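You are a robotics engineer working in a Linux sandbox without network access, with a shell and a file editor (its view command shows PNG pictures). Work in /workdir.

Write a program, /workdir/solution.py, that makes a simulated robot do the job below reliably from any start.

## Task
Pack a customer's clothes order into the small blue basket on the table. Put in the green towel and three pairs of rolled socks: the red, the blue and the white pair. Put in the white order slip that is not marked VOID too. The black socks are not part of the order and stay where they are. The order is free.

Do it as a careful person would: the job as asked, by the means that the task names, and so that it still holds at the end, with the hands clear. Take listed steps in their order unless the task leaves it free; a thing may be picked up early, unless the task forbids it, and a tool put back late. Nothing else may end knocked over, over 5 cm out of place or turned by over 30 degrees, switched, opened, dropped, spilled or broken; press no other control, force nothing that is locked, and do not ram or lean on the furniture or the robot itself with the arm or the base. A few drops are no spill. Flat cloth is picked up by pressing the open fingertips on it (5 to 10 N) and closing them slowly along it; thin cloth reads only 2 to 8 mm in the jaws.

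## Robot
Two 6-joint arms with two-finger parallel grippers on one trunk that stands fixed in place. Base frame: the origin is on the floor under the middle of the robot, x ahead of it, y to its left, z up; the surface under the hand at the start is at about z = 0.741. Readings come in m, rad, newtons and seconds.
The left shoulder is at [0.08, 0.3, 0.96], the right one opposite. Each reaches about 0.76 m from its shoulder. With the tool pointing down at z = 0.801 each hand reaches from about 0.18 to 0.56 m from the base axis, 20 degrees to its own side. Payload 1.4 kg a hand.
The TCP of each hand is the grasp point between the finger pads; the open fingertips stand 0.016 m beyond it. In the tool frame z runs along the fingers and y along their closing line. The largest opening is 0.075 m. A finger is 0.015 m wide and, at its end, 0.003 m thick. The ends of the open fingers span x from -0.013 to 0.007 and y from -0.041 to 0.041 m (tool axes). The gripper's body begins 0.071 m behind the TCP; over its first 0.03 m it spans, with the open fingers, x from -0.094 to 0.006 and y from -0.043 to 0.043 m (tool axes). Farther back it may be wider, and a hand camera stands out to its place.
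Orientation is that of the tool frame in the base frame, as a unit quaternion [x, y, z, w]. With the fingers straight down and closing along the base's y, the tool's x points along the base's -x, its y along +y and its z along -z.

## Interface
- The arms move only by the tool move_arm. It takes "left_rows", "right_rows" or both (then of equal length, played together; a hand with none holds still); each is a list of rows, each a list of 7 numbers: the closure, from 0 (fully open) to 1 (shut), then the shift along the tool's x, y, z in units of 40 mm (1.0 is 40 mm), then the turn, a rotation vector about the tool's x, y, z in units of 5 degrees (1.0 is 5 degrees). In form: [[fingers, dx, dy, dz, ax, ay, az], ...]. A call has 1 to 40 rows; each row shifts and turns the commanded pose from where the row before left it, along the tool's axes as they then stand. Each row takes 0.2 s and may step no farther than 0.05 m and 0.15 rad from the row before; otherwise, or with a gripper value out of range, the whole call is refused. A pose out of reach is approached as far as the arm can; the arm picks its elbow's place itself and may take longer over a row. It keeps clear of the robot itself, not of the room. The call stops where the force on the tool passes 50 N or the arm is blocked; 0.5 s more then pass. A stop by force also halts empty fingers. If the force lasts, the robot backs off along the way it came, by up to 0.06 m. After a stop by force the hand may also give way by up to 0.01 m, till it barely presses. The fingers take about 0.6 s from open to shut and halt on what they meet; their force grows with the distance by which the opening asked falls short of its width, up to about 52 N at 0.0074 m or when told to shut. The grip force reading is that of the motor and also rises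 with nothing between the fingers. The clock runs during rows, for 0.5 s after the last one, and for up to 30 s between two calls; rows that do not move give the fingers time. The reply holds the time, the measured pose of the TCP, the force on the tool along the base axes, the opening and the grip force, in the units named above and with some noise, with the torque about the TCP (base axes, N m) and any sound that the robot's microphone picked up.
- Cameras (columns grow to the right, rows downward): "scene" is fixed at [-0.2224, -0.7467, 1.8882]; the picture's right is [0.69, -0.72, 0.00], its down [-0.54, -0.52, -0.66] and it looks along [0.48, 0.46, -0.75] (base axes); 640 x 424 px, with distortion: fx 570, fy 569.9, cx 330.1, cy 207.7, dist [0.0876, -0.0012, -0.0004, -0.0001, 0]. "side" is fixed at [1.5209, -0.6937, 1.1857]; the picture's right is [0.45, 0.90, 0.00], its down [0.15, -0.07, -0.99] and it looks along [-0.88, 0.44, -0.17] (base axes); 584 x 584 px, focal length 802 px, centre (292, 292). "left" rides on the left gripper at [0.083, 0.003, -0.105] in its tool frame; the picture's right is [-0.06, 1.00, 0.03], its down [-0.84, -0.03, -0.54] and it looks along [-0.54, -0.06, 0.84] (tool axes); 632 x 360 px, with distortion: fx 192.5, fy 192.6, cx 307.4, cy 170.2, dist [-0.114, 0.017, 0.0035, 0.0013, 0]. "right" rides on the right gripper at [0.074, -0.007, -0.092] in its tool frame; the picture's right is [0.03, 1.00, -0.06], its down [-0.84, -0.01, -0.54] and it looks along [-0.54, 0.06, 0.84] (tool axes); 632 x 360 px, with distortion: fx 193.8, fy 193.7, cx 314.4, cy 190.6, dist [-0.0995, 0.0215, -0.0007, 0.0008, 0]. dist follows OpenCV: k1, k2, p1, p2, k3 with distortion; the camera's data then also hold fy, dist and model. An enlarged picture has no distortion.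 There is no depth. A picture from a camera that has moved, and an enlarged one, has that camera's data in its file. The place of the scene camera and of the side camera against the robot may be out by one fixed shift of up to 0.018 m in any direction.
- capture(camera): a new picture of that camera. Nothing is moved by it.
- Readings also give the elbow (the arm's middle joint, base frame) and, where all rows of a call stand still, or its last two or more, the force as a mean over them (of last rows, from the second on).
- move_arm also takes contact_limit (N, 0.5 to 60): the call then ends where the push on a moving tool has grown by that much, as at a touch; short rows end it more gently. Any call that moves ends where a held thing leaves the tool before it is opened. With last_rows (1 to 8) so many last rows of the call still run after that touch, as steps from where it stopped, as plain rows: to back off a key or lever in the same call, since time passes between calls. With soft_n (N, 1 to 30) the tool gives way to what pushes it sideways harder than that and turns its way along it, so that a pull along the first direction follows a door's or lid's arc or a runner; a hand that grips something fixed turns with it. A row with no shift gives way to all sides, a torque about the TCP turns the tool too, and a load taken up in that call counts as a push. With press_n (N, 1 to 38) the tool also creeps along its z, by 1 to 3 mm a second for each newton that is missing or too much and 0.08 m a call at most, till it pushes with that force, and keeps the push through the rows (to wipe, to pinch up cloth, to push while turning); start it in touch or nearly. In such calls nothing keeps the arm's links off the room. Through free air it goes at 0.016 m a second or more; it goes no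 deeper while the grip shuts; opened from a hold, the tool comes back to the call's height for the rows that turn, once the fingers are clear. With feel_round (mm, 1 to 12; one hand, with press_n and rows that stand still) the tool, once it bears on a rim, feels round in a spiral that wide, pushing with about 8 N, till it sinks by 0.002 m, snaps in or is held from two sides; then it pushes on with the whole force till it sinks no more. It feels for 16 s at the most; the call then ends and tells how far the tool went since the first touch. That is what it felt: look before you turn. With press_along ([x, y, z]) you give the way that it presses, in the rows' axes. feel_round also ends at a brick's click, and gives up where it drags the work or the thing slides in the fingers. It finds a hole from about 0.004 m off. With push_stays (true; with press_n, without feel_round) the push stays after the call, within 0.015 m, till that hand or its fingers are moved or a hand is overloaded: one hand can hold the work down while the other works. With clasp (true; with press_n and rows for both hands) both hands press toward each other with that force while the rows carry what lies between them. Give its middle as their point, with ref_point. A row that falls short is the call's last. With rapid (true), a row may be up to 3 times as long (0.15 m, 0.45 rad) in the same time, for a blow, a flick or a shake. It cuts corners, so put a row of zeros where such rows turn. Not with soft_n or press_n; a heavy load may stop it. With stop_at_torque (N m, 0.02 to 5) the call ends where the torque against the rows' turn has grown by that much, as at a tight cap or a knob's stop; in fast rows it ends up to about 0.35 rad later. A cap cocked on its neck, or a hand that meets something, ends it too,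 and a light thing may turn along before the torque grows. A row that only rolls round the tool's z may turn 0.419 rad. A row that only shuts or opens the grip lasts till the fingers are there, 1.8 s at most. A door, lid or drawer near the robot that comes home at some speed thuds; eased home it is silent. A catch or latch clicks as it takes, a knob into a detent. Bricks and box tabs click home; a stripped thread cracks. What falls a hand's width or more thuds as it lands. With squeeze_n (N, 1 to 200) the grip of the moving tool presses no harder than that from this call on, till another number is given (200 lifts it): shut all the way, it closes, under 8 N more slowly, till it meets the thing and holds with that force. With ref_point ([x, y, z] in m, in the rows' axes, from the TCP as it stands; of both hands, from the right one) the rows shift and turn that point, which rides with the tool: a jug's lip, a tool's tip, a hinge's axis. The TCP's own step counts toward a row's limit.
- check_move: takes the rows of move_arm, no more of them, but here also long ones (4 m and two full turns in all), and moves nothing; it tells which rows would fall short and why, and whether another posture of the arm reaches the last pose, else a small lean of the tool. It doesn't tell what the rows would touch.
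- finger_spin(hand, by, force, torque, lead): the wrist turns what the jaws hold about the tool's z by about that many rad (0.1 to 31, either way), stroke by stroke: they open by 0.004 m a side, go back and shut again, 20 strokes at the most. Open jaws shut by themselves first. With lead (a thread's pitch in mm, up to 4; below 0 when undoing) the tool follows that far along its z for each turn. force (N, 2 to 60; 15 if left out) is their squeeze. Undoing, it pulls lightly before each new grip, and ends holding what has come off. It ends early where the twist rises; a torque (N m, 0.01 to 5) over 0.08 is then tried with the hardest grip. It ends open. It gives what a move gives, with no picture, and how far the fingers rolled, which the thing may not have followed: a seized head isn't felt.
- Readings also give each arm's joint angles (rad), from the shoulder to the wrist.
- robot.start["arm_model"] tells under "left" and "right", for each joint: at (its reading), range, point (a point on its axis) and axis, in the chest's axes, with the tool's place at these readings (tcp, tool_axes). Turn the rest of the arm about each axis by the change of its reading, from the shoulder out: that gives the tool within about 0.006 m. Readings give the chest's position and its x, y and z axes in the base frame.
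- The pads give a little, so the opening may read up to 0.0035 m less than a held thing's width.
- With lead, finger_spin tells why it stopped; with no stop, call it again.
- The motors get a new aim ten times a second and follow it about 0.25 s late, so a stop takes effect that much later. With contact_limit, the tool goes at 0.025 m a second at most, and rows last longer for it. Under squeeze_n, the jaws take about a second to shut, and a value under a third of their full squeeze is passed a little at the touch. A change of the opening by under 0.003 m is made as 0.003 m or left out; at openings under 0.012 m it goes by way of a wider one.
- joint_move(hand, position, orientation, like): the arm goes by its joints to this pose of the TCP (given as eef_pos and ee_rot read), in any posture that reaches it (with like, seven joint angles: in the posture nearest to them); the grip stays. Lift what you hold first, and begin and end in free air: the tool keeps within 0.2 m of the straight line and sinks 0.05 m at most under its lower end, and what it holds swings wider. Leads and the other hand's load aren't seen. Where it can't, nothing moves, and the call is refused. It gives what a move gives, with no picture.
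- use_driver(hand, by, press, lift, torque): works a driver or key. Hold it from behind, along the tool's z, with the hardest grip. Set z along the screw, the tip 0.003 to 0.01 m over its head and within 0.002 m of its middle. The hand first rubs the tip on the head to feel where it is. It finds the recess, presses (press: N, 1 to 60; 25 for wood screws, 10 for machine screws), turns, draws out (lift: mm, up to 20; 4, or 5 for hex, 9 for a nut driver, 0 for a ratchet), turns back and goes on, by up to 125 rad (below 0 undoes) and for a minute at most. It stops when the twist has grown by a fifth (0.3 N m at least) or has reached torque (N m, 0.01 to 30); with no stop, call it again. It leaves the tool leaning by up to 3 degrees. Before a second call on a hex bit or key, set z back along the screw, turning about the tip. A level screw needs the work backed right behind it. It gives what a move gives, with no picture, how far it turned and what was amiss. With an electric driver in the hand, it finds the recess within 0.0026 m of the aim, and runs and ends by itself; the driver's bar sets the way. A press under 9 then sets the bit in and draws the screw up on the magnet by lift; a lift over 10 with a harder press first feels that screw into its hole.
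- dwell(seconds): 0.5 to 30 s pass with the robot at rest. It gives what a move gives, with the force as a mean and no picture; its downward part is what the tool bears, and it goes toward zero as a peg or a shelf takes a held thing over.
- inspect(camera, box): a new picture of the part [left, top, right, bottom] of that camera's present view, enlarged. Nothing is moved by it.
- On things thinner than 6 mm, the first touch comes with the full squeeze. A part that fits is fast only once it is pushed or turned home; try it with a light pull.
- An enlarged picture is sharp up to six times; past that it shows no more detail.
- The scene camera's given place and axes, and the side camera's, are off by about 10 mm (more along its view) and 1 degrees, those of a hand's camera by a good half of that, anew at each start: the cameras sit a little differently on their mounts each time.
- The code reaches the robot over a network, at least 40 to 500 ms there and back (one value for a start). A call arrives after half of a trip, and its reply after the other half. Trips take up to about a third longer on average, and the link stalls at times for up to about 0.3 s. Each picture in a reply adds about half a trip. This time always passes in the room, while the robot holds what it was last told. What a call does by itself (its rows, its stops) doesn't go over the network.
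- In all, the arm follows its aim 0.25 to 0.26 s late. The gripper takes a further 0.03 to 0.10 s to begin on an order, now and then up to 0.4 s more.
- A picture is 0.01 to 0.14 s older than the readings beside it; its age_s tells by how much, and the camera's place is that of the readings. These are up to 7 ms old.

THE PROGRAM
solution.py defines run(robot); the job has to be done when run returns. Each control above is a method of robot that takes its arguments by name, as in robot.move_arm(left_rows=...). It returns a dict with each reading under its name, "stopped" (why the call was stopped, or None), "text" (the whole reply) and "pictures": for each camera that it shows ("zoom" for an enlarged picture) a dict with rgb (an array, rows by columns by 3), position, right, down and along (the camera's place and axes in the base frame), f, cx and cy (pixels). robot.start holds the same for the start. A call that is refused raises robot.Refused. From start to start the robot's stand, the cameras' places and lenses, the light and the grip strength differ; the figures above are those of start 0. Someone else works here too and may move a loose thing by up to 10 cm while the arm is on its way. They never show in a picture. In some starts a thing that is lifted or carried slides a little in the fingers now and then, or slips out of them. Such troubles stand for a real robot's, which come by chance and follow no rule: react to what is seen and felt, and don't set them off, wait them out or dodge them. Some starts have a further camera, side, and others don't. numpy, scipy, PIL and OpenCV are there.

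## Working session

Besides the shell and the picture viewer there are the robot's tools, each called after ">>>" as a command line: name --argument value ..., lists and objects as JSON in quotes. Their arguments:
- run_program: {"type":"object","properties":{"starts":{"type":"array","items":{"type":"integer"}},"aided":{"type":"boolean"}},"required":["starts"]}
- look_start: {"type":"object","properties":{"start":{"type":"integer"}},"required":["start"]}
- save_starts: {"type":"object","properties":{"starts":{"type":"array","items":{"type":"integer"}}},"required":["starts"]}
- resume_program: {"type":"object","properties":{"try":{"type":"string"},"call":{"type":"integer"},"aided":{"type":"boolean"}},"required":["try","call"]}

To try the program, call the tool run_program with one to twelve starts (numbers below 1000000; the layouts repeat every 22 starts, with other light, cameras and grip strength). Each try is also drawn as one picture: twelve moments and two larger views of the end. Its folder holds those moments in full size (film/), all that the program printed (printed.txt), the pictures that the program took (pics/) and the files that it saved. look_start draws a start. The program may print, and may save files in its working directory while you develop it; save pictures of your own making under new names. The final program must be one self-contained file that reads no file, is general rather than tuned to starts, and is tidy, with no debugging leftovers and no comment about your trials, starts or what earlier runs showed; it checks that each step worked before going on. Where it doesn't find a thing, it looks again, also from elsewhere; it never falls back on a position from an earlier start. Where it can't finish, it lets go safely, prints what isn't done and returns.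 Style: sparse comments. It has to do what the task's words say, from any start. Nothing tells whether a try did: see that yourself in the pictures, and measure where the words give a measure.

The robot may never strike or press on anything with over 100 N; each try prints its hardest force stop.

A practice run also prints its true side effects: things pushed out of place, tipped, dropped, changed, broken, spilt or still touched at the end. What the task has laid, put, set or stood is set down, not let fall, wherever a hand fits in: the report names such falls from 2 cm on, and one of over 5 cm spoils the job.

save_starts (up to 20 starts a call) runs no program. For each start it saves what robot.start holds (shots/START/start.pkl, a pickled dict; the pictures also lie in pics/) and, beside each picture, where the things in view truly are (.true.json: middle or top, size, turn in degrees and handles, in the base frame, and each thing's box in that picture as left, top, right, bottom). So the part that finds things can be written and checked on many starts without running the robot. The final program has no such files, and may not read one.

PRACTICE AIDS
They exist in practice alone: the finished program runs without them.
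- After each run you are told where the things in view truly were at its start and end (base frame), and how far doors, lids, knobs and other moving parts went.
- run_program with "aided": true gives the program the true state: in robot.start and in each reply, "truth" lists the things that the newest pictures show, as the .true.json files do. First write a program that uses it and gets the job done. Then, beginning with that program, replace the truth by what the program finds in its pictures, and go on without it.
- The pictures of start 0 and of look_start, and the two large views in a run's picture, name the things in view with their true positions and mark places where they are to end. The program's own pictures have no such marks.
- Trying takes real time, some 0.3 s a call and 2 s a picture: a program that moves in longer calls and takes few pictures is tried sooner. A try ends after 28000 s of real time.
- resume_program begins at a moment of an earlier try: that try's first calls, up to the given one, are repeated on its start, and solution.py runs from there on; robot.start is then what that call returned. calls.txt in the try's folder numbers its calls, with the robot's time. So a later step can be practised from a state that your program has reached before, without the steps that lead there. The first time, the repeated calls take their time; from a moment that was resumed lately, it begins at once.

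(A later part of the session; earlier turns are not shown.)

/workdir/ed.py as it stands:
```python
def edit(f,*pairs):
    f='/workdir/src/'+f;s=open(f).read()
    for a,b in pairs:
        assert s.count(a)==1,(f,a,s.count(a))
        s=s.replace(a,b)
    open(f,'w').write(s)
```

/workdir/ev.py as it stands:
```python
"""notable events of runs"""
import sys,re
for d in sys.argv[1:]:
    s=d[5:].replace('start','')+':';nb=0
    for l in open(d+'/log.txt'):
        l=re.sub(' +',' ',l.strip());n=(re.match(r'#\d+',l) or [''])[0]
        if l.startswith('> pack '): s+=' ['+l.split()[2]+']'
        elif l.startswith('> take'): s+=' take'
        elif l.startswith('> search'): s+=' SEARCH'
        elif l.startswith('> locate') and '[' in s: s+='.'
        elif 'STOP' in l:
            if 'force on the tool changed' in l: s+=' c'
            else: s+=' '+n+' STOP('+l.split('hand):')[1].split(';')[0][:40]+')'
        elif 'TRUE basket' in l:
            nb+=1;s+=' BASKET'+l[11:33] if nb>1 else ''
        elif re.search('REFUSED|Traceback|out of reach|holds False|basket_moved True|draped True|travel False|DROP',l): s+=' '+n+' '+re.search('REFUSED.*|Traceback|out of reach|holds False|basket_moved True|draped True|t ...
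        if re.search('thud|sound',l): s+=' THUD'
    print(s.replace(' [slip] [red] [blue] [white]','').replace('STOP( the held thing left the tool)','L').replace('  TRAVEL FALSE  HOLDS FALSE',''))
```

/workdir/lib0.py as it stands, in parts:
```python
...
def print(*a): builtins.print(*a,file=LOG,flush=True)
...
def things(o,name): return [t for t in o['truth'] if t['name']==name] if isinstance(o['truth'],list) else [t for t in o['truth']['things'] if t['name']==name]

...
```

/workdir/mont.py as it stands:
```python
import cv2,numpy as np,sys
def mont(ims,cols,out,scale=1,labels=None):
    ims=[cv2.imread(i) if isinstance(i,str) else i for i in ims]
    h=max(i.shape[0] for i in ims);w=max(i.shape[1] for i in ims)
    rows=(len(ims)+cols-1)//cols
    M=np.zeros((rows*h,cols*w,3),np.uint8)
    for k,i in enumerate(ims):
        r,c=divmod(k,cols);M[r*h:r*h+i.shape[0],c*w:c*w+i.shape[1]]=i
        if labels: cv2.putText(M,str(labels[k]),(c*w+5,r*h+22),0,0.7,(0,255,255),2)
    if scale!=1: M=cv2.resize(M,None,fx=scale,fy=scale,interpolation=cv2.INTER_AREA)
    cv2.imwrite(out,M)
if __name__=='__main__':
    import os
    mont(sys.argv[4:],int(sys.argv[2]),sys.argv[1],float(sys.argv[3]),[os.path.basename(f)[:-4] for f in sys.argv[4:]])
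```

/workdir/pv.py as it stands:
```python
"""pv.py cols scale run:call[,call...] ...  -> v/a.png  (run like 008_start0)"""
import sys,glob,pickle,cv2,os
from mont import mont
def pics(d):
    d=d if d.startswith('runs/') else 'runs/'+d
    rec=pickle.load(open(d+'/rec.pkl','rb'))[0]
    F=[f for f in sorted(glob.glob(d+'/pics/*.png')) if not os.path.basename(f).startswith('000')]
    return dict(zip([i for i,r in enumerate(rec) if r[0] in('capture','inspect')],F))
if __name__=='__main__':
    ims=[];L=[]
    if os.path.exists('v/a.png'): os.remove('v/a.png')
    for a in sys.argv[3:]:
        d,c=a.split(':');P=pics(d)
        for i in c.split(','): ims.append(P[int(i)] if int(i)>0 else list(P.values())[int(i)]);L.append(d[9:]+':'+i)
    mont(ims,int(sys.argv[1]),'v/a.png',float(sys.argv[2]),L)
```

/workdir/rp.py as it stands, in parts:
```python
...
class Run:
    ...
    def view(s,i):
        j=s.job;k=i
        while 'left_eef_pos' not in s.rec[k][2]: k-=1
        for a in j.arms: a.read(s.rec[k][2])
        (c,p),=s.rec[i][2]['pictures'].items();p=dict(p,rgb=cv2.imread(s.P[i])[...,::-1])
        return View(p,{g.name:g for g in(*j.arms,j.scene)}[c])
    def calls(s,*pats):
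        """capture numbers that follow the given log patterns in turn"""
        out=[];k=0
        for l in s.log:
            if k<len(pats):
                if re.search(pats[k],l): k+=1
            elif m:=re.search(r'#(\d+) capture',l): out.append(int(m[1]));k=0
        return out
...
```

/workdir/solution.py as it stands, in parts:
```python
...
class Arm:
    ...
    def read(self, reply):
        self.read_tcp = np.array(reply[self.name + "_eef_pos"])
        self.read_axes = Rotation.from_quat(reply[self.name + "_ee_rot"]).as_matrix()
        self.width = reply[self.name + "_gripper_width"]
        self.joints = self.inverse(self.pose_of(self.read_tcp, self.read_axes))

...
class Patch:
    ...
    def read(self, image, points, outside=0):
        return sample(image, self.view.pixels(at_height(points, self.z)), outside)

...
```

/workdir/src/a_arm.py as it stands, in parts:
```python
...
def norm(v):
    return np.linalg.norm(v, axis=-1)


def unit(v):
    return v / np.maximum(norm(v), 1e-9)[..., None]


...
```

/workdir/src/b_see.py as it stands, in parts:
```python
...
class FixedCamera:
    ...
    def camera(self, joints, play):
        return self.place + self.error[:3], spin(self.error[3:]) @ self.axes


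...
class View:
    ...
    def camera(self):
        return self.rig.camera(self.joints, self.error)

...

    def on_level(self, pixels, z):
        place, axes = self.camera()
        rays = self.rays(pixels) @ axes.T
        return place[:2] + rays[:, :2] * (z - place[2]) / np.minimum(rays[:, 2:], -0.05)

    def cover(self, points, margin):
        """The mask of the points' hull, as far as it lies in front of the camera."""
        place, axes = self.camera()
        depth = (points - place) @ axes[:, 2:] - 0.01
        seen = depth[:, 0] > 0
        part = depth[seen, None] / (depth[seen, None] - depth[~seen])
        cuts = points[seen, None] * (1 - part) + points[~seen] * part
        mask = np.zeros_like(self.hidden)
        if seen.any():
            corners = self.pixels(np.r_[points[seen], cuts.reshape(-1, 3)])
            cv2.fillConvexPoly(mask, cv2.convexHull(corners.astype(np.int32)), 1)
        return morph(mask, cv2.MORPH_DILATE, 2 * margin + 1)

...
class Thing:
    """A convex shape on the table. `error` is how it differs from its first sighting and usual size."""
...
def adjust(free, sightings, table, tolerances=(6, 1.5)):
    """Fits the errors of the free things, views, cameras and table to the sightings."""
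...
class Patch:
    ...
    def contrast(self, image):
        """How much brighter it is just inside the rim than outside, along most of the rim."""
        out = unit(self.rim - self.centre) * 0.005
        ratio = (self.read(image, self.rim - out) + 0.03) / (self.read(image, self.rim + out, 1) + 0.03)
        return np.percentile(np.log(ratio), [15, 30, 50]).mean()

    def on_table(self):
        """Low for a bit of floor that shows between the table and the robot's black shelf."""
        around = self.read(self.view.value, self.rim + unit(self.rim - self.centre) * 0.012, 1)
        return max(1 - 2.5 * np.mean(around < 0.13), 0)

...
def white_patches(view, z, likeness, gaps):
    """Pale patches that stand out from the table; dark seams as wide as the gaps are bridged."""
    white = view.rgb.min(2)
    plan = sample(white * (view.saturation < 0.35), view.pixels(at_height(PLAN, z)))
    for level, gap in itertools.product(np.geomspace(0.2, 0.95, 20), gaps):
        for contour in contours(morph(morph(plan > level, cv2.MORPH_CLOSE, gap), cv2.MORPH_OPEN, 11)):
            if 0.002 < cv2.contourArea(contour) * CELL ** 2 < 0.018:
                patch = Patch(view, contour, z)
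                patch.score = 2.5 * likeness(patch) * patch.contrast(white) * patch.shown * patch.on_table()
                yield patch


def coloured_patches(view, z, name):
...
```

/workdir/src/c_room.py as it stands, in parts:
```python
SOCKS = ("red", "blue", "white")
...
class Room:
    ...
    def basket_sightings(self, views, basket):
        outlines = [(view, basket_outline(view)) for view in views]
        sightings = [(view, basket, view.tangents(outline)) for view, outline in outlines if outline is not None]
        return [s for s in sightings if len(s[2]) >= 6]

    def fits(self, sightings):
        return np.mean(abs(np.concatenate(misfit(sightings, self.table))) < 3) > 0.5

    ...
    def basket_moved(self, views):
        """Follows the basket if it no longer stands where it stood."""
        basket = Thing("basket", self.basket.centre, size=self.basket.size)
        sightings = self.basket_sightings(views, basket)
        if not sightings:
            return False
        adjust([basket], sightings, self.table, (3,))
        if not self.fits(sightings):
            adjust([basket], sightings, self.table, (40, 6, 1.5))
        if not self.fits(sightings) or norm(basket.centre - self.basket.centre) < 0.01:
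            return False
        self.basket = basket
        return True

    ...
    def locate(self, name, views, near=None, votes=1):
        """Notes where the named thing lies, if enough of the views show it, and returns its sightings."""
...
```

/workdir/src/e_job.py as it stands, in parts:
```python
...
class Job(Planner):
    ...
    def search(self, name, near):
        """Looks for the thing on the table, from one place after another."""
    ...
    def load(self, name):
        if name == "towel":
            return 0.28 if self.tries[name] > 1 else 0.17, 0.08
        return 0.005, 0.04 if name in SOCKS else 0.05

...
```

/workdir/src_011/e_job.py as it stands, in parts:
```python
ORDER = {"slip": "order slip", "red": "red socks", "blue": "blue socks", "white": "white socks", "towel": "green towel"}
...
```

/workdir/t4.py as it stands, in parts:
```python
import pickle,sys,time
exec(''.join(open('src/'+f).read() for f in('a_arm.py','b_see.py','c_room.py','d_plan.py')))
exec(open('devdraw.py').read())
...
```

View /workdir/v/a.png

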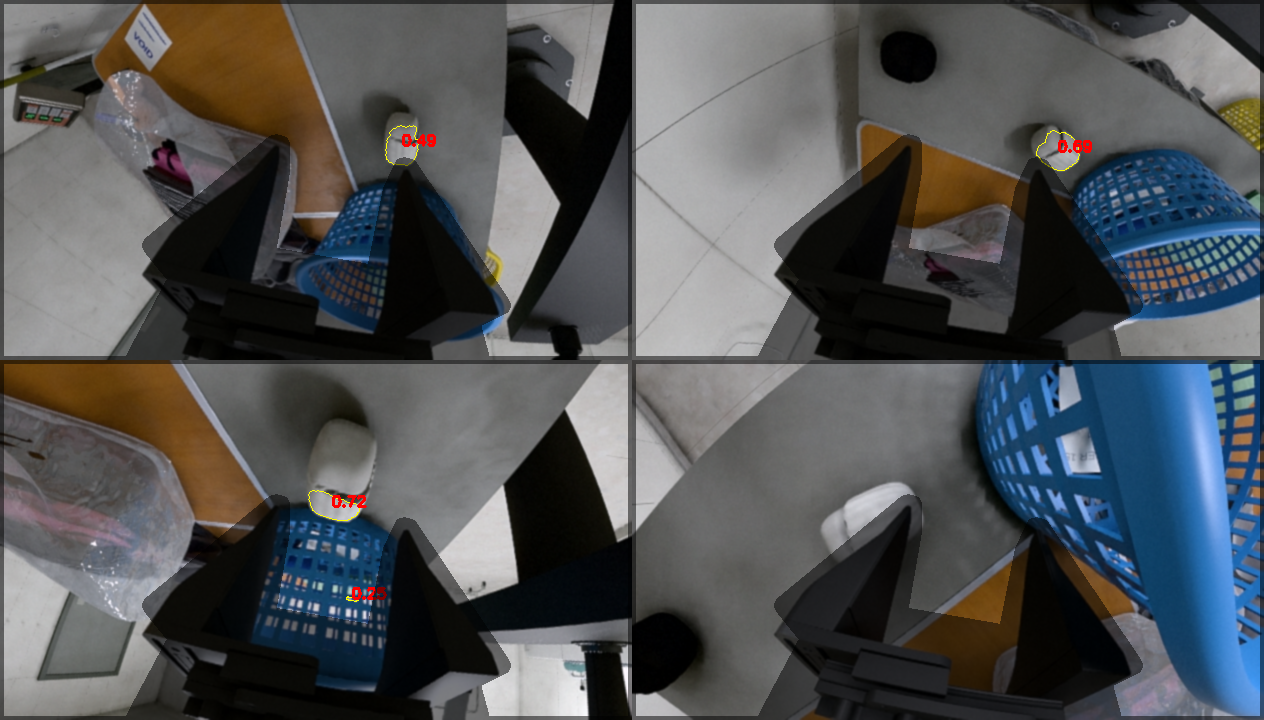

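```bash
cd /workdir && python3 - <<'E'
from ed import edit
edit('b_see.py',
('''                patch.score = 2.5 * likeness(patch) * patch.contrast(white) * patch.shown * patch.on_table()
                yield patch
''','''                patch.score = 2.5 * likeness(patch) * patch.contrast(white) * patch.shown * patch.on_table()
                if patch.seen_from_above():
                    yield patch
'''),
('''    def on_table(self):
''','''    def seen_from_above(self):
        return unit(self.view.camera()[0] - np.r_[self.centre, self.z])[2] > 0.6

    def on_table(self):
'''))
E
cat > t15.py <<'E'
from rp import *
from multiprocessing import Pool
def one(d):
    R=Run(d);j=R.job;old=dict(j.things);V=[R.view(c) for c in list(R.P)[:9]];j.things={};o=R.name
    j.sizes={k:t.size for k,t in old.items()}
    for n in('slip','red','blue','black','towel','white'):
        s=j.locate(n,V);o+=' %s:%d'%(n[:3],len(s))
        if s and n in old and norm(j.things[n].centre-old[n].centre)>.005: o+='(%.0f)'%(1000*norm(j.things[n].centre-old[n].centre))
    o+=' | hover'
    for n in ORDER:
        j.things=dict(old);v=R.view(R.calls('pack '+n)[0]);s=j.locate(n,[v],old[n].centre)
        o+=' %.0f'%(1000*norm(j.things[n].centre-old[n].centre)) if s else ' --'
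    return o
if __name__=='__main__':
    with Pool(4) as p: print('\n'.join(p.map(one,sys.argv[1:])))
E
OMP_NUM_THREADS=1 python3 t15.py runs/01[14]_* runs/013_*
```

```text
011_200 sli:4 red:5 blu:4 bla:4 tow:5 whi:3 | hover 2 1 3 1 3
011_201 sli:5 red:4 blu:5 bla:5 tow:4 whi:3 | hover 3 2 1 4 22
011_202 sli:4 red:4 blu:4 bla:3 tow:4 whi:4 | hover 3 4 4 3 3
011_203 sli:4 red:5 blu:5 bla:4 tow:4 whi:4 | hover 1 0 2 2 7
011_204 sli:3 red:4 blu:4 bla:4 tow:4 whi:4 | hover 0 3 1 2 25
011_205 sli:3 red:3 blu:5 bla:4 tow:4 whi:3 | hover 3 1 2 2 4
011_206 sli:3 red:4 blu:3 bla:4 tow:4 whi:3 | hover 1 2 2 5 4
011_207 sli:3 red:4 blu:3 bla:4 tow:4 whi:4 | hover 1 2 1 4 35
011_208 sli:4 red:6 blu:5 bla:3 tow:7 whi:3 | hover 10 11 3 12 3
011_209 sli:3 red:5 blu:5 bla:4 tow:4 whi:3 | hover 1 2 3 2 2
014_307 sli:4 red:3 blu:2 bla:3 tow:4 whi:4 | hover 4 5 5 4 2
014_312 sli:4 red:4 blu:4 bla:4 tow:4 whi:3 | hover 3 7 5 2 3
014_313 sli:4 red:5 blu:3 bla:4 tow:5 whi:3 | hover 4 3 2 3 3
014_314 sli:4 red:4 blu:4 bla:4 tow:4 whi:4 | hover 1 2 2 2 6
014_315 sli:3 red:3 blu:4 bla:4 tow:4 whi:3 | hover 3 2 2 2 3
014_316 sli:4 red:3 blu:4 bla:4 tow:4 whi:4 | hover 1 0 2 3 4
014_317 sli:4 red:4 blu:3 bla:2 tow:4 whi:4 | hover 0 0 1 1 2
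014_318 sli:4 red:5 blu:5 bla:4 tow:7 whi:3 | hover 8 10 3 11 1
013_306 sli:3 red:3 blu:4 bla:5 tow:4 whi:3 | hover 2 1 18 2 16
013_307 sli:4 red:3 blu:2 bla:2 tow:4 whi:4 | hover 4 6 5 8 6
013_308 sli:4 red:5 blu:4 bla:3 tow:4 whi:3 | hover 7 8 52 7 7
013_309 sli:4 red:5 blu:5 bla:3 tow:5 whi:3 | hover 4 6 4 5 3
013_310 sli:4 red:5 blu:4 bla:4 tow:4 whi:4 | hover 2 27 1 1 1
013_311 sli:4 red:3 blu:4 bla:4 tow:4 whi:4 | hover 3 3 6 3 4
```

```bash
cd /workdir && cat > mk.sh <<'E'
#!/bin/bash
cd /workdir
python3 - "$@" <<'P'
import sys,glob,ast
parts=[open(f).read().strip('\n') for f in sorted(glob.glob('src/[a-x]_*.py'))]
if sys.argv[1:]!=['final']: parts+=[open(f).read().strip('\n') for f in ['src/z_dev.py']+sys.argv[1:]]
s='\n\n\n'.join(parts)+'\n';ast.parse(s);open('solution.py','w').write(s);print(s.count('\n'),'lines')
P
E
./mk.sh final; awk 'length>120{print FILENAME": "FNR": "length}' solution.py; python3 -m pyflakes solution.py 2>&1 | head; python3 - <<'E'
import ast,re
s=open('/workdir/solution.py').read();t=ast.parse(s)
for n in ast.walk(t):
    if isinstance(n,(ast.FunctionDef,ast.ClassDef)) and len(re.findall(r'\b'+n.name+r'\b',s))<2: print('unused',n.name)
for a in set(re.findall(r'self\.(\w+)',s)):
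    if len(re.findall(r'[. ]'+a+r'\b',s))<2: print('unused attr',a)
E
grep -n "#" solution.py; sed -n '/^ORDER/,$p' solution.py
```

```text
1128 lines
python3.13: No module named pyflakes
unused on_level
61:        # Six joint offsets, a shift of the arm, and a turn and a shift of its camera.
293:        # The lens model holds only out to the picture's corners.
814:        # Hovering a little to the camera's side brings the whole thing into its picture.
980:        # The soft arm gives outward under a push, so the push slants inward.
1008:        # A roll that reads this thin is held by its edge only.
1110:        # The slip goes to the bottom and the towel on top; what was hemmed in gets a second turn.
ORDER = {"slip": "order slip", "red": "red socks", "blue": "blue socks", "white": "white socks",
         "towel": "green towel"}


class Job(Planner):
    def __init__(self, robot):
        super().__init__(robot)
        self.packed, self.white_area = {}, 0.0
        self.tries = dict.fromkeys(ORDER, 0)
        self.last_place, self.regripped, self.in_hand = {}, set(), None

    @staticmethod
    def rest(arm):
        return np.r_[arm.base + [0.23, 0.12 * arm.sign, 0.07], 0, 0, -0.55 * arm.sign]

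    def other(self, arm):
        return self.arms[arm is self.arms[0]]

    def lookouts(self, arm):
        """Poses that look into the basket and at the table on this arm's side."""
        (x, y), radius, s = self.basket.centre, self.basket.size[0], arm.sign
        near = self.basket.centre + 0.13 * unit(arm.base[:2] - self.basket.centre)
        return np.array([[*near, self.rim + 0.1, 0.3, 0, 0],
                         [x - 0.06, y + s * (radius + 0.17), self.rim + 0.04, 0, 0, 1.1 * s],
                         [x - 0.05, y + s * (radius + 0.2), self.rim + 0.07, 0, 0, -1.2 * s]])

    def park(self, arm):
        if not arm.is_at(self.rest(arm), 0.03, 0.3):
            self.travel(arm, self.rest(arm))

    def look_from(self, arm, pose, besides=None):
        self.park(self.other(arm))
        arm.opening = OPEN
        self.travel(arm, pose, besides=besides)
        if arm.width < 0.9 * OPEN:
            arm.grip(OPEN)
        return self.look(arm)

    def watch_basket(self, busy_arm):
        return self.basket_moved([self.look(self.scene), self.look(self.other(busy_arm))])

    def survey(self):
        views = []
        for arm in self.arms:
            first = View(self.robot.start["pictures"][arm.name], arm)
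            arm.move(self.rest(arm))
            picture = self.picture(arm)
            find_lens(arm, [first, View(picture, arm)])
            views.append(View(picture, arm))
        views.append(self.look(self.scene))
        if not self.find_basket(views):
            for arm in self.arms:
                arm.move(self.rest(arm) + [-0.04, 0.08 * arm.sign, 0.08, 0, 0, -0.7 * arm.sign])
            views += [self.look(rig) for rig in (*self.arms, self.scene)]
            if not self.find_basket(views):
                return False
        self.calibrate(views)
        views += [self.look_from(arm, pose) for arm in self.arms[::-1] for pose in self.lookouts(arm)]
        self.calibrate(views)
        return True

    def search(self, name, near):
        """Looks for the thing on the table, from one place after another."""
        views, needed = [], 2 if name in ALIKE else 1
        for arm in sorted(self.arms, key=lambda arm: 0 if near is None else norm(near - arm.base[:2])):
            inside, outward, inward = self.lookouts(arm)
            for pose in (inward, self.rest(arm), inside, outward, inside + [0, 0, 0, 0, 0, 1.5 * arm.sign]):
                views.append(self.look_from(arm, pose))
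                if len(views) == 2:
                    views.append(self.look(self.scene))
                if len(views) > 2 and self.locate(name, views, near, needed):
                    return True
        return bool(self.locate(name, views, None, 2))

    def approach(self, name, just_seen):
        """Hovers over the thing and looks, until the hand is where the newest look wants it."""
        plan = self.plan_grasp(name)
        for _ in range(4):
            if not plan:
                break
            arm, grasp, hover = plan
            view = self.look_from(arm, hover, name)
            self.watch_basket(arm)
            if grasp[2] < self.rim and not self.locate(name, [view], grasp[:2]) and not just_seen:
                break
            plan = self.plan_grasp(name)
            if plan and plan[0].is_at(plan[2], 0.06 if name == "towel" else 0.03, 0.5):
                return plan
        return None

    def pinch(self, arm, grasp, opening, force):
        """Presses the open fingertips on a flat thing and closes them slowly along it."""
        arm.opening = opening
        for height in (0.03, 0.015, -0.005):
            arm.move(grasp + height * UP, step=0.01)
        # The soft arm gives outward under a push, so the push slants inward.
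        slant = unit(np.r_[0.4 * unit(arm.base[:2] - grasp[:2]), -1]) @ arm.frame(arm.joints)[1]
        press = {"press_n": force, "press_along": slant.tolist()} if force else {}
        for _ in range(5):
            arm.grip(min(arm.width, opening), wait=8, squeeze_n=200, **press)
            if arm.grip(0, step=0.0035, **press):
                break
        arm.move(arm.pose + 0.04 * UP, step=0.01)

    def take(self, name, arm, grasp, hover):
        attempt = self.tries[name]
        self.tries[name] += 1
        self.in_hand = name, arm, grasp, hover
        if name not in SOCKS:
            self.rumpled.add(name)
        if not arm.is_at(hover, 0.015, 0.1):
            arm.move(hover)
        if name in SOCKS:
            arm.move((grasp + hover) / 2, step=0.015)
            arm.lower(grasp)
            arm.grip(0, wait=3, squeeze_n=20)
        elif name == "slip":
            tilt = (0, 0, 0.025, -0.025)[attempt % 4]
            wide = 0.04 if attempt else 0.026
            self.pinch(arm, grasp + [0, 0, 0, 0, tilt, 0], wide, 9 if attempt else 7)
        else:
            self.pinch(arm, grasp, OPEN, 8 if grasp[2] < self.rim else 0)
        arm.move(hover, step=0.015)
        # A roll that reads this thin is held by its edge only.
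        by_edge = name in SOCKS and self.holds(arm, name) and arm.width < 0.44 * self.things[name].size[1]
        if by_edge and name not in self.regripped:
            self.regripped.add(name)
            self.put_back()

    def holds(self, arm, name):
        if arm.stopped:
            arm.grip(0, wait=3)
        if arm.width < {"slip": 0.0003, "towel": 0.0015}.get(name, 0.004):
            self.in_hand = None
        return self.in_hand is not None

    def let_go(self, arm, opening, above):
        arm.grip(opening, step=0.012)
        self.in_hand = None
        arm.move(arm.pose + 0.03 * UP, step=0.01)
        arm.move(above)

    def put_back(self):
        """Sets down whatever is still in the hand where it was taken from."""
        if self.in_hand:
            name, arm, grasp, hover = self.in_hand
            self.travel(arm, hover, self.load(name), name)
            arm.lower(grasp)
            self.let_go(arm, OPEN, hover)

    def load(self, name):
        if name == "towel":
            return 0.28 if self.tries[name] > 1 else 0.17, 0.08
        return 0.005, 0.04 if name in SOCKS else 0.05

    def deliver(self, name, arm, grasp):
        """True if the thing was set down in the basket; False if it was lost or the way in is barred."""
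        load = self.load(name)
        if name in SOCKS:
            taken = [spot for other, spot in self.packed.items() if other in SOCKS]
            height, opening, room = grasp[2] + FLOOR + 0.005, OPEN, (taken, len(SOCKS) - len(taken))
        elif name == "slip":
            height, opening, room = grasp[2] + FLOOR + 0.05 * bool(self.packed), 0.035, ()
        else:
            height, opening, room = self.table.z + 0.11, 0.05, ()
        for _ in range(5):
            plan = self.plan_place(arm, height, opening, load, *room)
            if not plan or not self.holds(arm, name):
                break
            place, entry = plan
            if not self.travel(arm, entry, load, name) or self.watch_basket(arm):
                continue
            if arm.lower(place + 0.03 * UP):
                arm.lower(place)
            held = self.holds(arm, name)
            if arm.pose[2] < place[2] + 0.06 or not held:
                self.let_go(arm, opening, entry)
                return held
            arm.move(entry)
        return False

    def check_basket(self, name, arm, set_down):
        """Looks into the basket and notes whether the thing now lies in it."""
        view = self.look_from(arm, self.lookouts(arm)[0])
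        self.basket_moved([view])
        before, self.white_area = self.white_area, self.in_basket(view, "white").sum() * CELL ** 2
        if name == "towel":
            new = not self.draped(view)
        else:
            new = ALIKE.get(name) not in self.packed or set_down or self.white_area > before + 0.0015
        for thing in [*self.packed, name] if new else [*self.packed]:
            plan = self.in_basket(view, thing)
            if plan.any():
                self.packed[thing] = peak(depth_in(plan)) - self.basket.centre

    def try_packing(self, name):
        """One try at finding the thing and putting it in. False if it isn't to be found."""
        lost = name not in self.things
        if lost and not self.search(name, self.last_place.get(name)):
            return False
        plan = self.approach(name, just_seen=lost)
        self.last_place[name] = self.things[name].centre
        if not plan:
            del self.things[name]
            return True
        arm, grasp, hover = plan
        self.take(name, arm, grasp, hover)
        if self.holds(arm, name):
            del self.things[name]
            set_down = self.deliver(name, arm, grasp)
            self.put_back()
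            self.last_place[name] = (grasp[:2] + arm.pose[:2]) / 2
            self.check_basket(name, arm, set_down)
        return True

    def pack(self, name):
        for _ in range(5):
            try:
                self.put_back()
                if name in self.packed or not self.try_packing(name):
                    return
            except (self.robot.Refused, ValueError, cv2.error) as error:
                print(f"Packing the {ORDER[name]} broke off: {error}")

    def pack_order(self):
        # The slip goes to the bottom and the towel on top; what was hemmed in gets a second turn.
        for name in 2 * ["slip", *SOCKS] + 2 * ["towel"]:
            self.pack(name)
        self.put_back()
        for arm in self.arms:
            self.park(arm)


def run(robot):
    job = Job(robot)
    try:
        if job.survey():
            job.pack_order()
        else:
            print("The blue basket was not found.")
    except robot.Refused as error:
        print(f"The robot refused a move: {error}")
    left = [label for name, label in ORDER.items() if name not in job.packed]
    print("Not packed: " + ", ".join(left) if left else "The order is packed.")
```

```bash
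cd /workdir && python3 - <<'E'
from ed import edit
s=open('src/b_see.py').read()
a=s.index('    def on_level');b=s.index('    def cover')
open('src/b_see.py','w').write(s[:a]+s[b:])
edit('e_job.py',
('''    def load(self, name):
        if name == "towel":
            return 0.28 if self.tries[name] > 1 else 0.17, 0.08
        return 0.005, 0.04 if name in SOCKS else 0.05
''','''    def load(self, name):
        """Depth under the TCP and radius of a ball round the held thing's lower end."""
        if name == "towel":
            return (0.28, 0.08) if self.tries[name] > 1 else (0.17, 0.08)
        return (0.005, 0.04) if name in SOCKS else (0.005, 0.05)
'''),
('''class Job(Planner):
''','''class Job(Planner):
    """Finds, takes, sets down and checks one thing after another."""

'''))
E
for s in 314 315 317; do ./lg.sh 014_start$s "deliver slip" "pack blue" 110 | grep -E "TRUE slip|let_go|check_basket slip|deliver red" | cut -c1-80; echo; done; ./mk.sh drop.py
```

```text
 TRUE slip [ .441 -.004 1.035] {lies_open: .77, top_z: 1.059}
 TRUE slip [ .441 -.001 .781] {lies_open: .76, top_z: .8}
 TRUE slip [.446 .001 .755] {lies_open: .81, top_z: .773}
 > let_go right .035 [ .447 -.006 1.046 . . 1.8 ]
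 TRUE slip [ .44 -.01 .756] {lies_open: .85, top_z: .78}
 TRUE slip [ .434 -.016 .758] {lies_open: .84, top_z: .783}
 > check_basket slip right True
 > deliver red right [ .32 -.291 .762 .011 .119 1.477]
 > let_go right .075 [ .442 -.009 1.036 .28 -.25 1.8 ]
 TRUE slip [ .425 -.018 .758] {lies_open: .82, top_z: .79}

 TRUE slip [ .483 -.085 1.032] {lies_open: .79, top_z: 1.055}
 TRUE slip [ .494 -.077 .836] {lies_open: .8, top_z: .86}
 TRUE slip [ .499 -.075 .774] {lies_open: .79, top_z: .802}
 TRUE slip [ .502 -.074 .74 ] {lies_open: .79, top_z: .768}
 > let_go right .035 [ .486 -.078 1.041 .14 . . ]
 TRUE slip [ .509 -.087 .738] {lies_open: .83, top_z: .756}
 TRUE slip [ .502 -.09 .739] {lies_open: .82, top_z: .758}
 > check_basket slip right True
 > deliver red right [ .358 -.344 .743 -.003 .12 1.594]
 TRUE slip [ .502 -.084 .74 ] {lies_open: .82, top_z: .763}
 > let_go right .075 [ .504 -.076 1.031 .14 -.25 1.8 ]
 TRUE slip [ .483 -.083 .738] {lies_open: .83, top_z: .756}

 TRUE slip [.481 .003 1.048] {lies_open: .8, top_z: 1.071}
 TRUE slip [.495 .017 .789] {lies_open: .83, top_z: .809}
 TRUE slip [.495 .016 .76 ] {lies_open: .83, top_z: .78}
 > let_go right .035 [.481 .002 1.054 .14 . 1.8 ]
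 TRUE slip [.497 .017 .757] {lies_open: .9, top_z: .773}
 > check_basket slip right True
 > deliver red right [ .316 -.246 .764 .088 .224 1.191]
 TRUE slip [.495 .015 .752] {lies_open: .92, top_z: .77}
 > let_go right .075 [ .485 -.013 1.044 .42 .25 .6 ]
 TRUE slip [.485 .019 .755] {lies_open: .91, top_z: .77}

1226 lines
```

>>> run_program --starts '[319,320,321,322,323,324]' --aided true

```text
start 319: the program ran to its end; ended at 483 s after 190 calls; force stops 0; side effects: none; picture: runs/015_start319/film.png
truly, at the start (base frame, m): order slip middle [0.526, -0.519, 0.673], its own corners [[0.576, -0.567, 0.672], [0.588, -0.488, 0.672], [0.476, -0.47, 0.672], [0.463, -0.55, 0.672]], 100% lying open; small basket middle [0.521, -0.118, 0.766], turned 85.0 degrees; green towel middle [0.545, 0.223, 0.677], its own corners [[0.395, 0.092, 0.675], [0.419, 0.376, 0.675], [0.419, 0.376, 0.68], [0.395, 0.092, 0.68]], 53% lying open; rolled socks middle [0.368, -0.354, 0.695]; rolled socks middle [0.5, -0.365, 0.695]; rolled socks middle [0.358, -0.468, 0.695]; rolled socks middle [0.384, -0.623, 0.695]
truly, at the end (base frame, m): order slip middle [0.498, -0.1, 0.681], its own corners [[0.534, -0.046, 0.684], [0.47, -0.041, 0.677], [0.458, -0.153, 0.689], [0.536, -0.151, 0.677]], 83% lying open; small basket middle [0.521, -0.118, 0.766], turned 85.0 degrees; green towel middle [0.55, -0.091, 0.747], its own corners [[0.543, -0.069, 0.758], [0.58, -0.04, 0.773], [0.54, -0.064, 0.721], [0.58, -0.017, 0.722]], 14% lying open; rolled socks middle [0.565, -0.052, 0.7]; rolled socks middle [0.542, -0.149, 0.7]; rolled socks middle [0.477, -0.089, 0.703]; rolled socks middle [0.384, -0.623, 0.695]
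truly, parts that move: tape holder's roller turns from -3600 (shut) to 3600 (open) degrees: -3600 at the start, -3600 to -3600 on the way, -3600 at the end
The order is packed.

start 320: the program ran to its end; ended at 357 s after 148 calls; force stops 0; side effects: none; picture: runs/015_start320/film.png
truly, at the start (base frame, m): order slip middle [0.48, -0.515, 0.743], its own corners [[0.54, -0.567, 0.742], [0.548, -0.476, 0.742], [0.421, -0.464, 0.742], [0.412, -0.554, 0.742]], 100% lying open; small basket middle [0.45, -0.065, 0.85], turned 88.0 degrees; green towel middle [0.455, 0.32, 0.748], its own corners [[0.295, 0.164, 0.745], [0.304, 0.485, 0.745], [0.304, 0.485, 0.752], [0.295, 0.164, 0.752]], 53% lying open; rolled socks middle [0.292, -0.34, 0.769]; rolled socks middle [0.442, -0.344, 0.769]; rolled socks middle [0.289, -0.468, 0.769]; rolled socks middle [0.327, -0.641, 0.769]
truly, at the end (base frame, m): order slip middle [0.422, -0.086, 0.755], its own corners [[0.4, -0.014, 0.767], [0.351, -0.086, 0.756], [0.439, -0.154, 0.752], [0.491, -0.098, 0.748]], 82% lying open; small basket middle [0.45, -0.065, 0.85], turned 88.0 degrees; green towel middle [0.436, -0.067, 0.813], its own corners [[0.421, -0.11, 0.77], [0.438, -0.121, 0.776], [0.462, -0.088, 0.782], [0.399, -0.067, 0.768]], 11% lying open; rolled socks middle [0.448, 0.005, 0.774]; rolled socks middle [0.509, -0.099, 0.774]; rolled socks middle [0.407, -0.148, 0.776]; rolled socks middle [0.327, -0.641, 0.769]
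The order is packed.

start 321: the program ran to its end; ended at 422 s after 147 calls; force stops 0; side effects: none; picture: runs/015_start321/film.png
truly, at the start (base frame, m): order slip middle [0.542, -0.498, 0.644], its own corners [[0.594, -0.543, 0.644], [0.602, -0.465, 0.644], [0.491, -0.453, 0.644], [0.483, -0.531, 0.644]], 100% lying open; small basket middle [0.52, -0.106, 0.738], turned 88.0 degrees; green towel middle [0.529, 0.229, 0.648], its own corners [[0.388, 0.094, 0.646], [0.399, 0.373, 0.646], [0.399, 0.373, 0.652], [0.389, 0.094, 0.652]], 53% lying open; rolled socks middle [0.381, -0.344, 0.666]; rolled socks middle [0.511, -0.349, 0.666]; rolled socks middle [0.377, -0.455, 0.666]
truly, at the end (base frame, m): order slip middle [0.475, -0.154, 0.661], its own corners [[0.416, -0.138, 0.674], [0.463, -0.181, 0.678], [0.527, -0.188, 0.651], [0.51, -0.113, 0.653]], 58% lying open; small basket middle [0.52, -0.106, 0.738], turned 88.0 degrees; green towel middle [0.523, -0.126, 0.702], its own corners [[0.507, -0.132, 0.654], [0.492, -0.118, 0.692], [0.472, -0.111, 0.703], [0.517, -0.165, 0.654]], 16% lying open; rolled socks middle [0.555, -0.031, 0.671]; rolled socks middle [0.565, -0.126, 0.671]; rolled socks middle [0.481, -0.096, 0.67]; rolled socks middle [0.408, -0.606, 0.666]
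truly, parts that move: tape holder's roller turns from -3600 (shut) to 3600 (open) degrees: -3600 at the start, -3600 to -3600 on the way, -3600 at the end
The order is packed.

start 322: the program ran to its end; ended at 506 s after 211 calls; force stops 0; side effects: none; picture: runs/015_start322/film.png
truly, at the start (base frame, m): order slip middle [0.475, -0.416, 0.688], its own corners [[0.527, -0.465, 0.688], [0.538, -0.383, 0.688], [0.423, -0.367, 0.688], [0.411, -0.449, 0.688]], 100% lying open; small basket middle [0.464, -0.006, 0.786], turned 86.0 degrees; green towel middle [0.483, 0.343, 0.693], its own corners [[0.332, 0.207, 0.691], [0.352, 0.498, 0.691], [0.352, 0.498, 0.696], [0.332, 0.207, 0.696]], 53% lying open; rolled socks middle [0.311, -0.25, 0.712]; rolled socks middle [0.447, -0.259, 0.712]; rolled socks middle [0.303, -0.367, 0.712]; rolled socks middle [0.331, -0.524, 0.712]; folded pyjama trousers middle [0.808, -0.255, 0.789]; clear plastic bag middle [0.832, -0.262, 0.776]; striped scarf middle [0.825, -0.238, 0.828], its own corners [[0.669, -0.231, 0.803], [0.757, -0.098, 0.793], [0.756, -0.097, 0.809], [0.665, -0.23, 0.824]], 26% lying open; folded joggers middle [0.816, -0.253, 0.76]; folded jumper middle [0.812, -0.265, 0.733]; folded vest middle [0.835, -0.256, 0.814]
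truly, at the end (base frame, m): order slip middle [0.433, -0.043, 0.709], its own corners [[0.385, -0.079, 0.73], [0.411, -0.038, 0.741], [0.456, 0.003, 0.696], [0.489, -0.064, 0.693]], 62% lying open; small basket middle [0.464, -0.006, 0.786], turned 86.0 degrees; green towel middle [0.502, -0.022, 0.752], its own corners [[0.439, 0.009, 0.762], [0.441, -0.006, 0.773], [0.455, 0.01, 0.778], [0.41, 0.014, 0.741]], 14% lying open; rolled socks middle [0.482, 0.077, 0.717]; rolled socks middle [0.487, -0.053, 0.718]; rolled socks middle [0.424, 0.018, 0.716]; rolled socks middle [0.331, -0.524, 0.712]
The order is packed.

start 323: the program ran to its end; ended at 339 s after 136 calls; force stops 0; side effects: none; picture: runs/015_start323/film.png
truly, at the start (base frame, m): order slip middle [0.487, -0.431, 0.761], its own corners [[0.545, -0.485, 0.761], [0.557, -0.394, 0.761], [0.429, -0.376, 0.761], [0.417, -0.467, 0.761]], 100% lying open; small basket middle [0.474, 0.024, 0.868], turned 86.0 degrees; green towel middle [0.496, 0.411, 0.767], its own corners [[0.328, 0.26, 0.764], [0.35, 0.583, 0.764], [0.35, 0.583, 0.77], [0.329, 0.26, 0.77]], 53% lying open; rolled socks middle [0.305, -0.247, 0.788]; rolled socks middle [0.456, -0.257, 0.788]; rolled socks middle [0.296, -0.376, 0.788]; rolled socks middle [0.328, -0.551, 0.788]
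truly, at the end (base frame, m): order slip middle [0.47, 0.004, 0.769], its own corners [[0.461, 0.08, 0.767], [0.394, 0.017, 0.766], [0.488, -0.072, 0.769], [0.543, -0.004, 0.77]], 97% lying open; small basket middle [0.474, 0.023, 0.868], turned 86.0 degrees; green towel middle [0.486, 0.097, 0.819], its own corners [[0.443, 0.083, 0.818], [0.493, 0.06, 0.813], [0.476, 0.082, 0.772], [0.417, 0.084, 0.817]], 14% lying open; rolled socks middle [0.549, 0.047, 0.792]; rolled socks middle [0.447, 0.06, 0.794]; rolled socks middle [0.47, -0.035, 0.797]; rolled socks middle [0.328, -0.551, 0.788]
The order is packed.

start 324: the program ran to its end; ended at 424 s after 176 calls; force stops 0; side effects: none; picture: runs/015_start324/film.png
truly, at the start (base frame, m): order slip middle [0.546, -0.347, 0.67], its own corners [[0.605, -0.386, 0.67], [0.603, -0.305, 0.67], [0.488, -0.307, 0.67], [0.489, -0.389, 0.67]], 100% lying open; small basket middle [0.472, 0.053, 0.77], turned 95.0 degrees; green towel middle [0.437, 0.397, 0.675], its own corners [[0.311, 0.241, 0.673], [0.285, 0.529, 0.673], [0.285, 0.529, 0.678], [0.311, 0.241, 0.678]], 53% lying open; rolled socks middle [0.36, -0.21, 0.694]; rolled socks middle [0.495, -0.198, 0.694]; rolled socks middle [0.371, -0.325, 0.694]; rolled socks middle [0.423, -0.475, 0.694]
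truly, at the end (base frame, m): order slip middle [0.465, -0.009, 0.685], its own corners [[0.528, 0.012, 0.676], [0.461, 0.057, 0.675], [0.405, -0.037, 0.695], [0.469, -0.065, 0.713]], 83% lying open; small basket middle [0.472, 0.052, 0.77], turned 95.0 degrees; green towel middle [0.473, 0.077, 0.73], its own corners [[0.504, 0.041, 0.679], [0.569, 0.116, 0.725], [0.574, 0.124, 0.689], [0.425, 0.061, 0.682]], 16% lying open; rolled socks middle [0.406, 0.103, 0.698]; rolled socks middle [0.53, 0.113, 0.698]; rolled socks middle [0.5, 0.002, 0.702]; rolled socks middle [0.423, -0.475, 0.694]
The order is packed.
```

```bash
cd /workdir && ./mk.sh final; python3 ev.py runs/015_*
```

```text
1126 lines
015_319: [slip]. take  DROP SLIP 30/35 RIM-0.08 Z0.30 [red]. take [blue]. take  DROP BLUE 6/37 RIM+0.09 Z0.29 SEARCH.. take  HOLDS FALSE. take [white]. take  DROP WHITE 5/18 RIM+0.20 Z0.26 SEARCH.. take c [towel]. take  DROP TOWEL 21/30 RIM+0.01 Z0.49 SEARCH.. take #172 L c c [towel]
015_320: [slip]  DROPSHIFT RED [0.046 0.039]  DROPSHIFT TOWEL [ 0.035 -0.07 ]. take [red].. take [blue]. take [white]. take  DROP WHITE 18/20 RIM-0.12 Z0.31 [towel].. take  DROP TOWEL 17/25 RIM+0.06 Z0.52 SEARCH... take c [towel]
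015_321: [slip]  DROPSHIFT RED [-0.033 0.057]  DROPSHIFT TOWEL [-0.034 0.052]. take [red].. take [blue]. take [white]. take  DROP WHITE 11/17 RIM+0.03 Z0.29 SEARCH.. take c [towel].. take c [towel]
015_322: [slip]  DROPSHIFT RED [-0.051 0.028]. take  DROP SLIP 17/36 RIM+0.10 Z0.30 SEARCH.. take c [red]... take c c  DROP RED 8/38 RIM+0.13 Z0.29 SEARCH.. take [blue]. take  DROP BLUE 2/39 RIM+0.09 Z0.17 SEARCH.. take [white]. take c [towel]. take  DROP TOWEL 8/23 RIM+0.16 Z0.41 SEARCH.. take c c [towel]
015_323: [slip]  DROPSHIFT TOWEL [ 0.075 -0.019]. take  BASKET_MOVED TRUE c [red]  BASKET_MOVED TRUE. take  DROP RED 15/20 RIM-0.04 Z0.32 [blue]. take  BASKET_MOVED TRUE c  BASKET_MOVED TRUE [white]. take  DROP WHITE 32/40 RIM+0.01 Z0.32 SEARCH.. take c [towel]. take  DROP TOWEL 24/26 RIM-0.13 Z0.51 [towel]
015_324: [slip]  DROPSHIFT BLUE [-0.023 0.079]  DROPSHIFT TOWEL [ 0.022 -0.055]. take  DROP SLIP 29/35 RIM-0.03 Z0.31 [red]. take  DROP RED 24/40 RIM-0.02 Z0.30 [blue]... take  DROP BLUE 1/28 RIM+0.09 Z0.14 SEARCH.. take c [white]. take  DROP WHITE 5/38 RIM+0.19 Z0.26 SEARCH.. take [towel]. take  DROP TOWEL 14/23 RIM+0.09 Z0.50 SEARCH.. take c [towel]
```

```bash
cd /workdir && cat > t16.py <<'E'
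from rp import *
from multiprocessing import Pool
def one(d):
    R=Run(d);j=R.job;o=R.name;caps=[]
    for l in R.log:
        if m:=re.search(r'#(\d+) capture',l): caps.append(int(m[1]))
        if m:=re.search(r'> basket_moved \[(.*)\]',l):
            n=len(m[1].split());V=[R.view(c) for c in caps[-n:]]
            b=Thing('basket',j.basket.centre,size=j.basket.size);s=j.basket_sightings(V,b)
            if not s: o+=' -';continue
            adjust([b],s,j.table,(3,))
            if not j.fits(s): adjust([b],s,j.table,(40,6,1.5))
            o+=' %s%.0f%s'%('h' if n==1 else '',1000*norm(b.centre-j.basket.centre),'' if j.fits(s) else '?')
    return o
if __name__=='__main__':
    with Pool(4) as p: print('\n'.join(p.map(one,sys.argv[1:])))
E
OMP_NUM_THREADS=1 python3 t16.py runs/01[45]_*
```

```text
014_307 1 3 h1 1 3 h1 1 3 h1 0 3 h1 0 1 h3
014_312 0 1 h1 1 1 h2 1 0 h0 1 0 1 1 1 h0 2 2 h1
014_313 3 3 h2 2 2 h1 3 2 h1 3 3 h1 2 4 h2
014_314 1 2 h2 3 1 h2 3 5 h2 4 1 h2 1 1 h2
014_315 1 2 h1 1 2 h2 1 2 h0 1 2 h1 0 1 h3
014_316 1 1 h1 1 0 h1 1 1 h1 2 1 1 h1 1 2 h1
014_317 3 4 h2 2 4 h1 1 5 h1 2 2 h1 1 6 h0
014_318 1 1 h1 1 1 h2 1 0 h2 1 1 h1 1 2 h4
015_319 0 h2 0 1 h2 0 h2 1 0 1 h1 1 h2 1 1 h2 0 h3 0 1 h2
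015_320 3 1 h0 3 4 2 h2 4 1 h0 3 h2 2 2 h2 2 2 2 h1
015_321 2 2 h2 2 2 2 h1 2 2 h1 2 h1 2 2 h1 1 1 1 h4
015_322 3 h2 3 6 h2 1 0 0 h2 0 7 h1 2 h1 2 7 h1 0 6 h1 0 h2 0 4 h2
015_323 1 11 12 h3 7 h2 3 11 10? h2 2 h2 1 8 h3 2 h3
015_324 1 h2 1 h3 2 2 1 h2 1 2 h3 2 h3 2 1 h3 1 h2 1 2 h2
```

```bash
cd /workdir && python3 - <<'E'
from ed import edit
edit('c_room.py',("norm(basket.centre - self.basket.centre) < 0.01:","norm(basket.centre - self.basket.centre) < 0.015:"))
E
./mk.sh final; grep -cE "truth|open\(|pickle|Dev" solution.py; md5sum solution.py; cp solution.py final_candidate.py; python3 -c "
print([(s,s%22) for s in [22*(1000+4133*i%40000)+i for i in range(22)]])"
```

```text
1126 lines
0
d13c66a8ddc3ed0e4f1804c5a5ee8fa6  solution.py
[(22000, 0), (112927, 1), (203854, 2), (294781, 3), (385708, 4), (476635, 5), (567562, 6), (658489, 7), (749416, 8), (840343, 9), (51270, 10), (142197, 11), (233124, 12), (324051, 13), (414978, 14), (505905, 15), (596832, 16), (687759, 17), (778686, 18), (869613, 19), (80540, 20), (171467, 21)]
```

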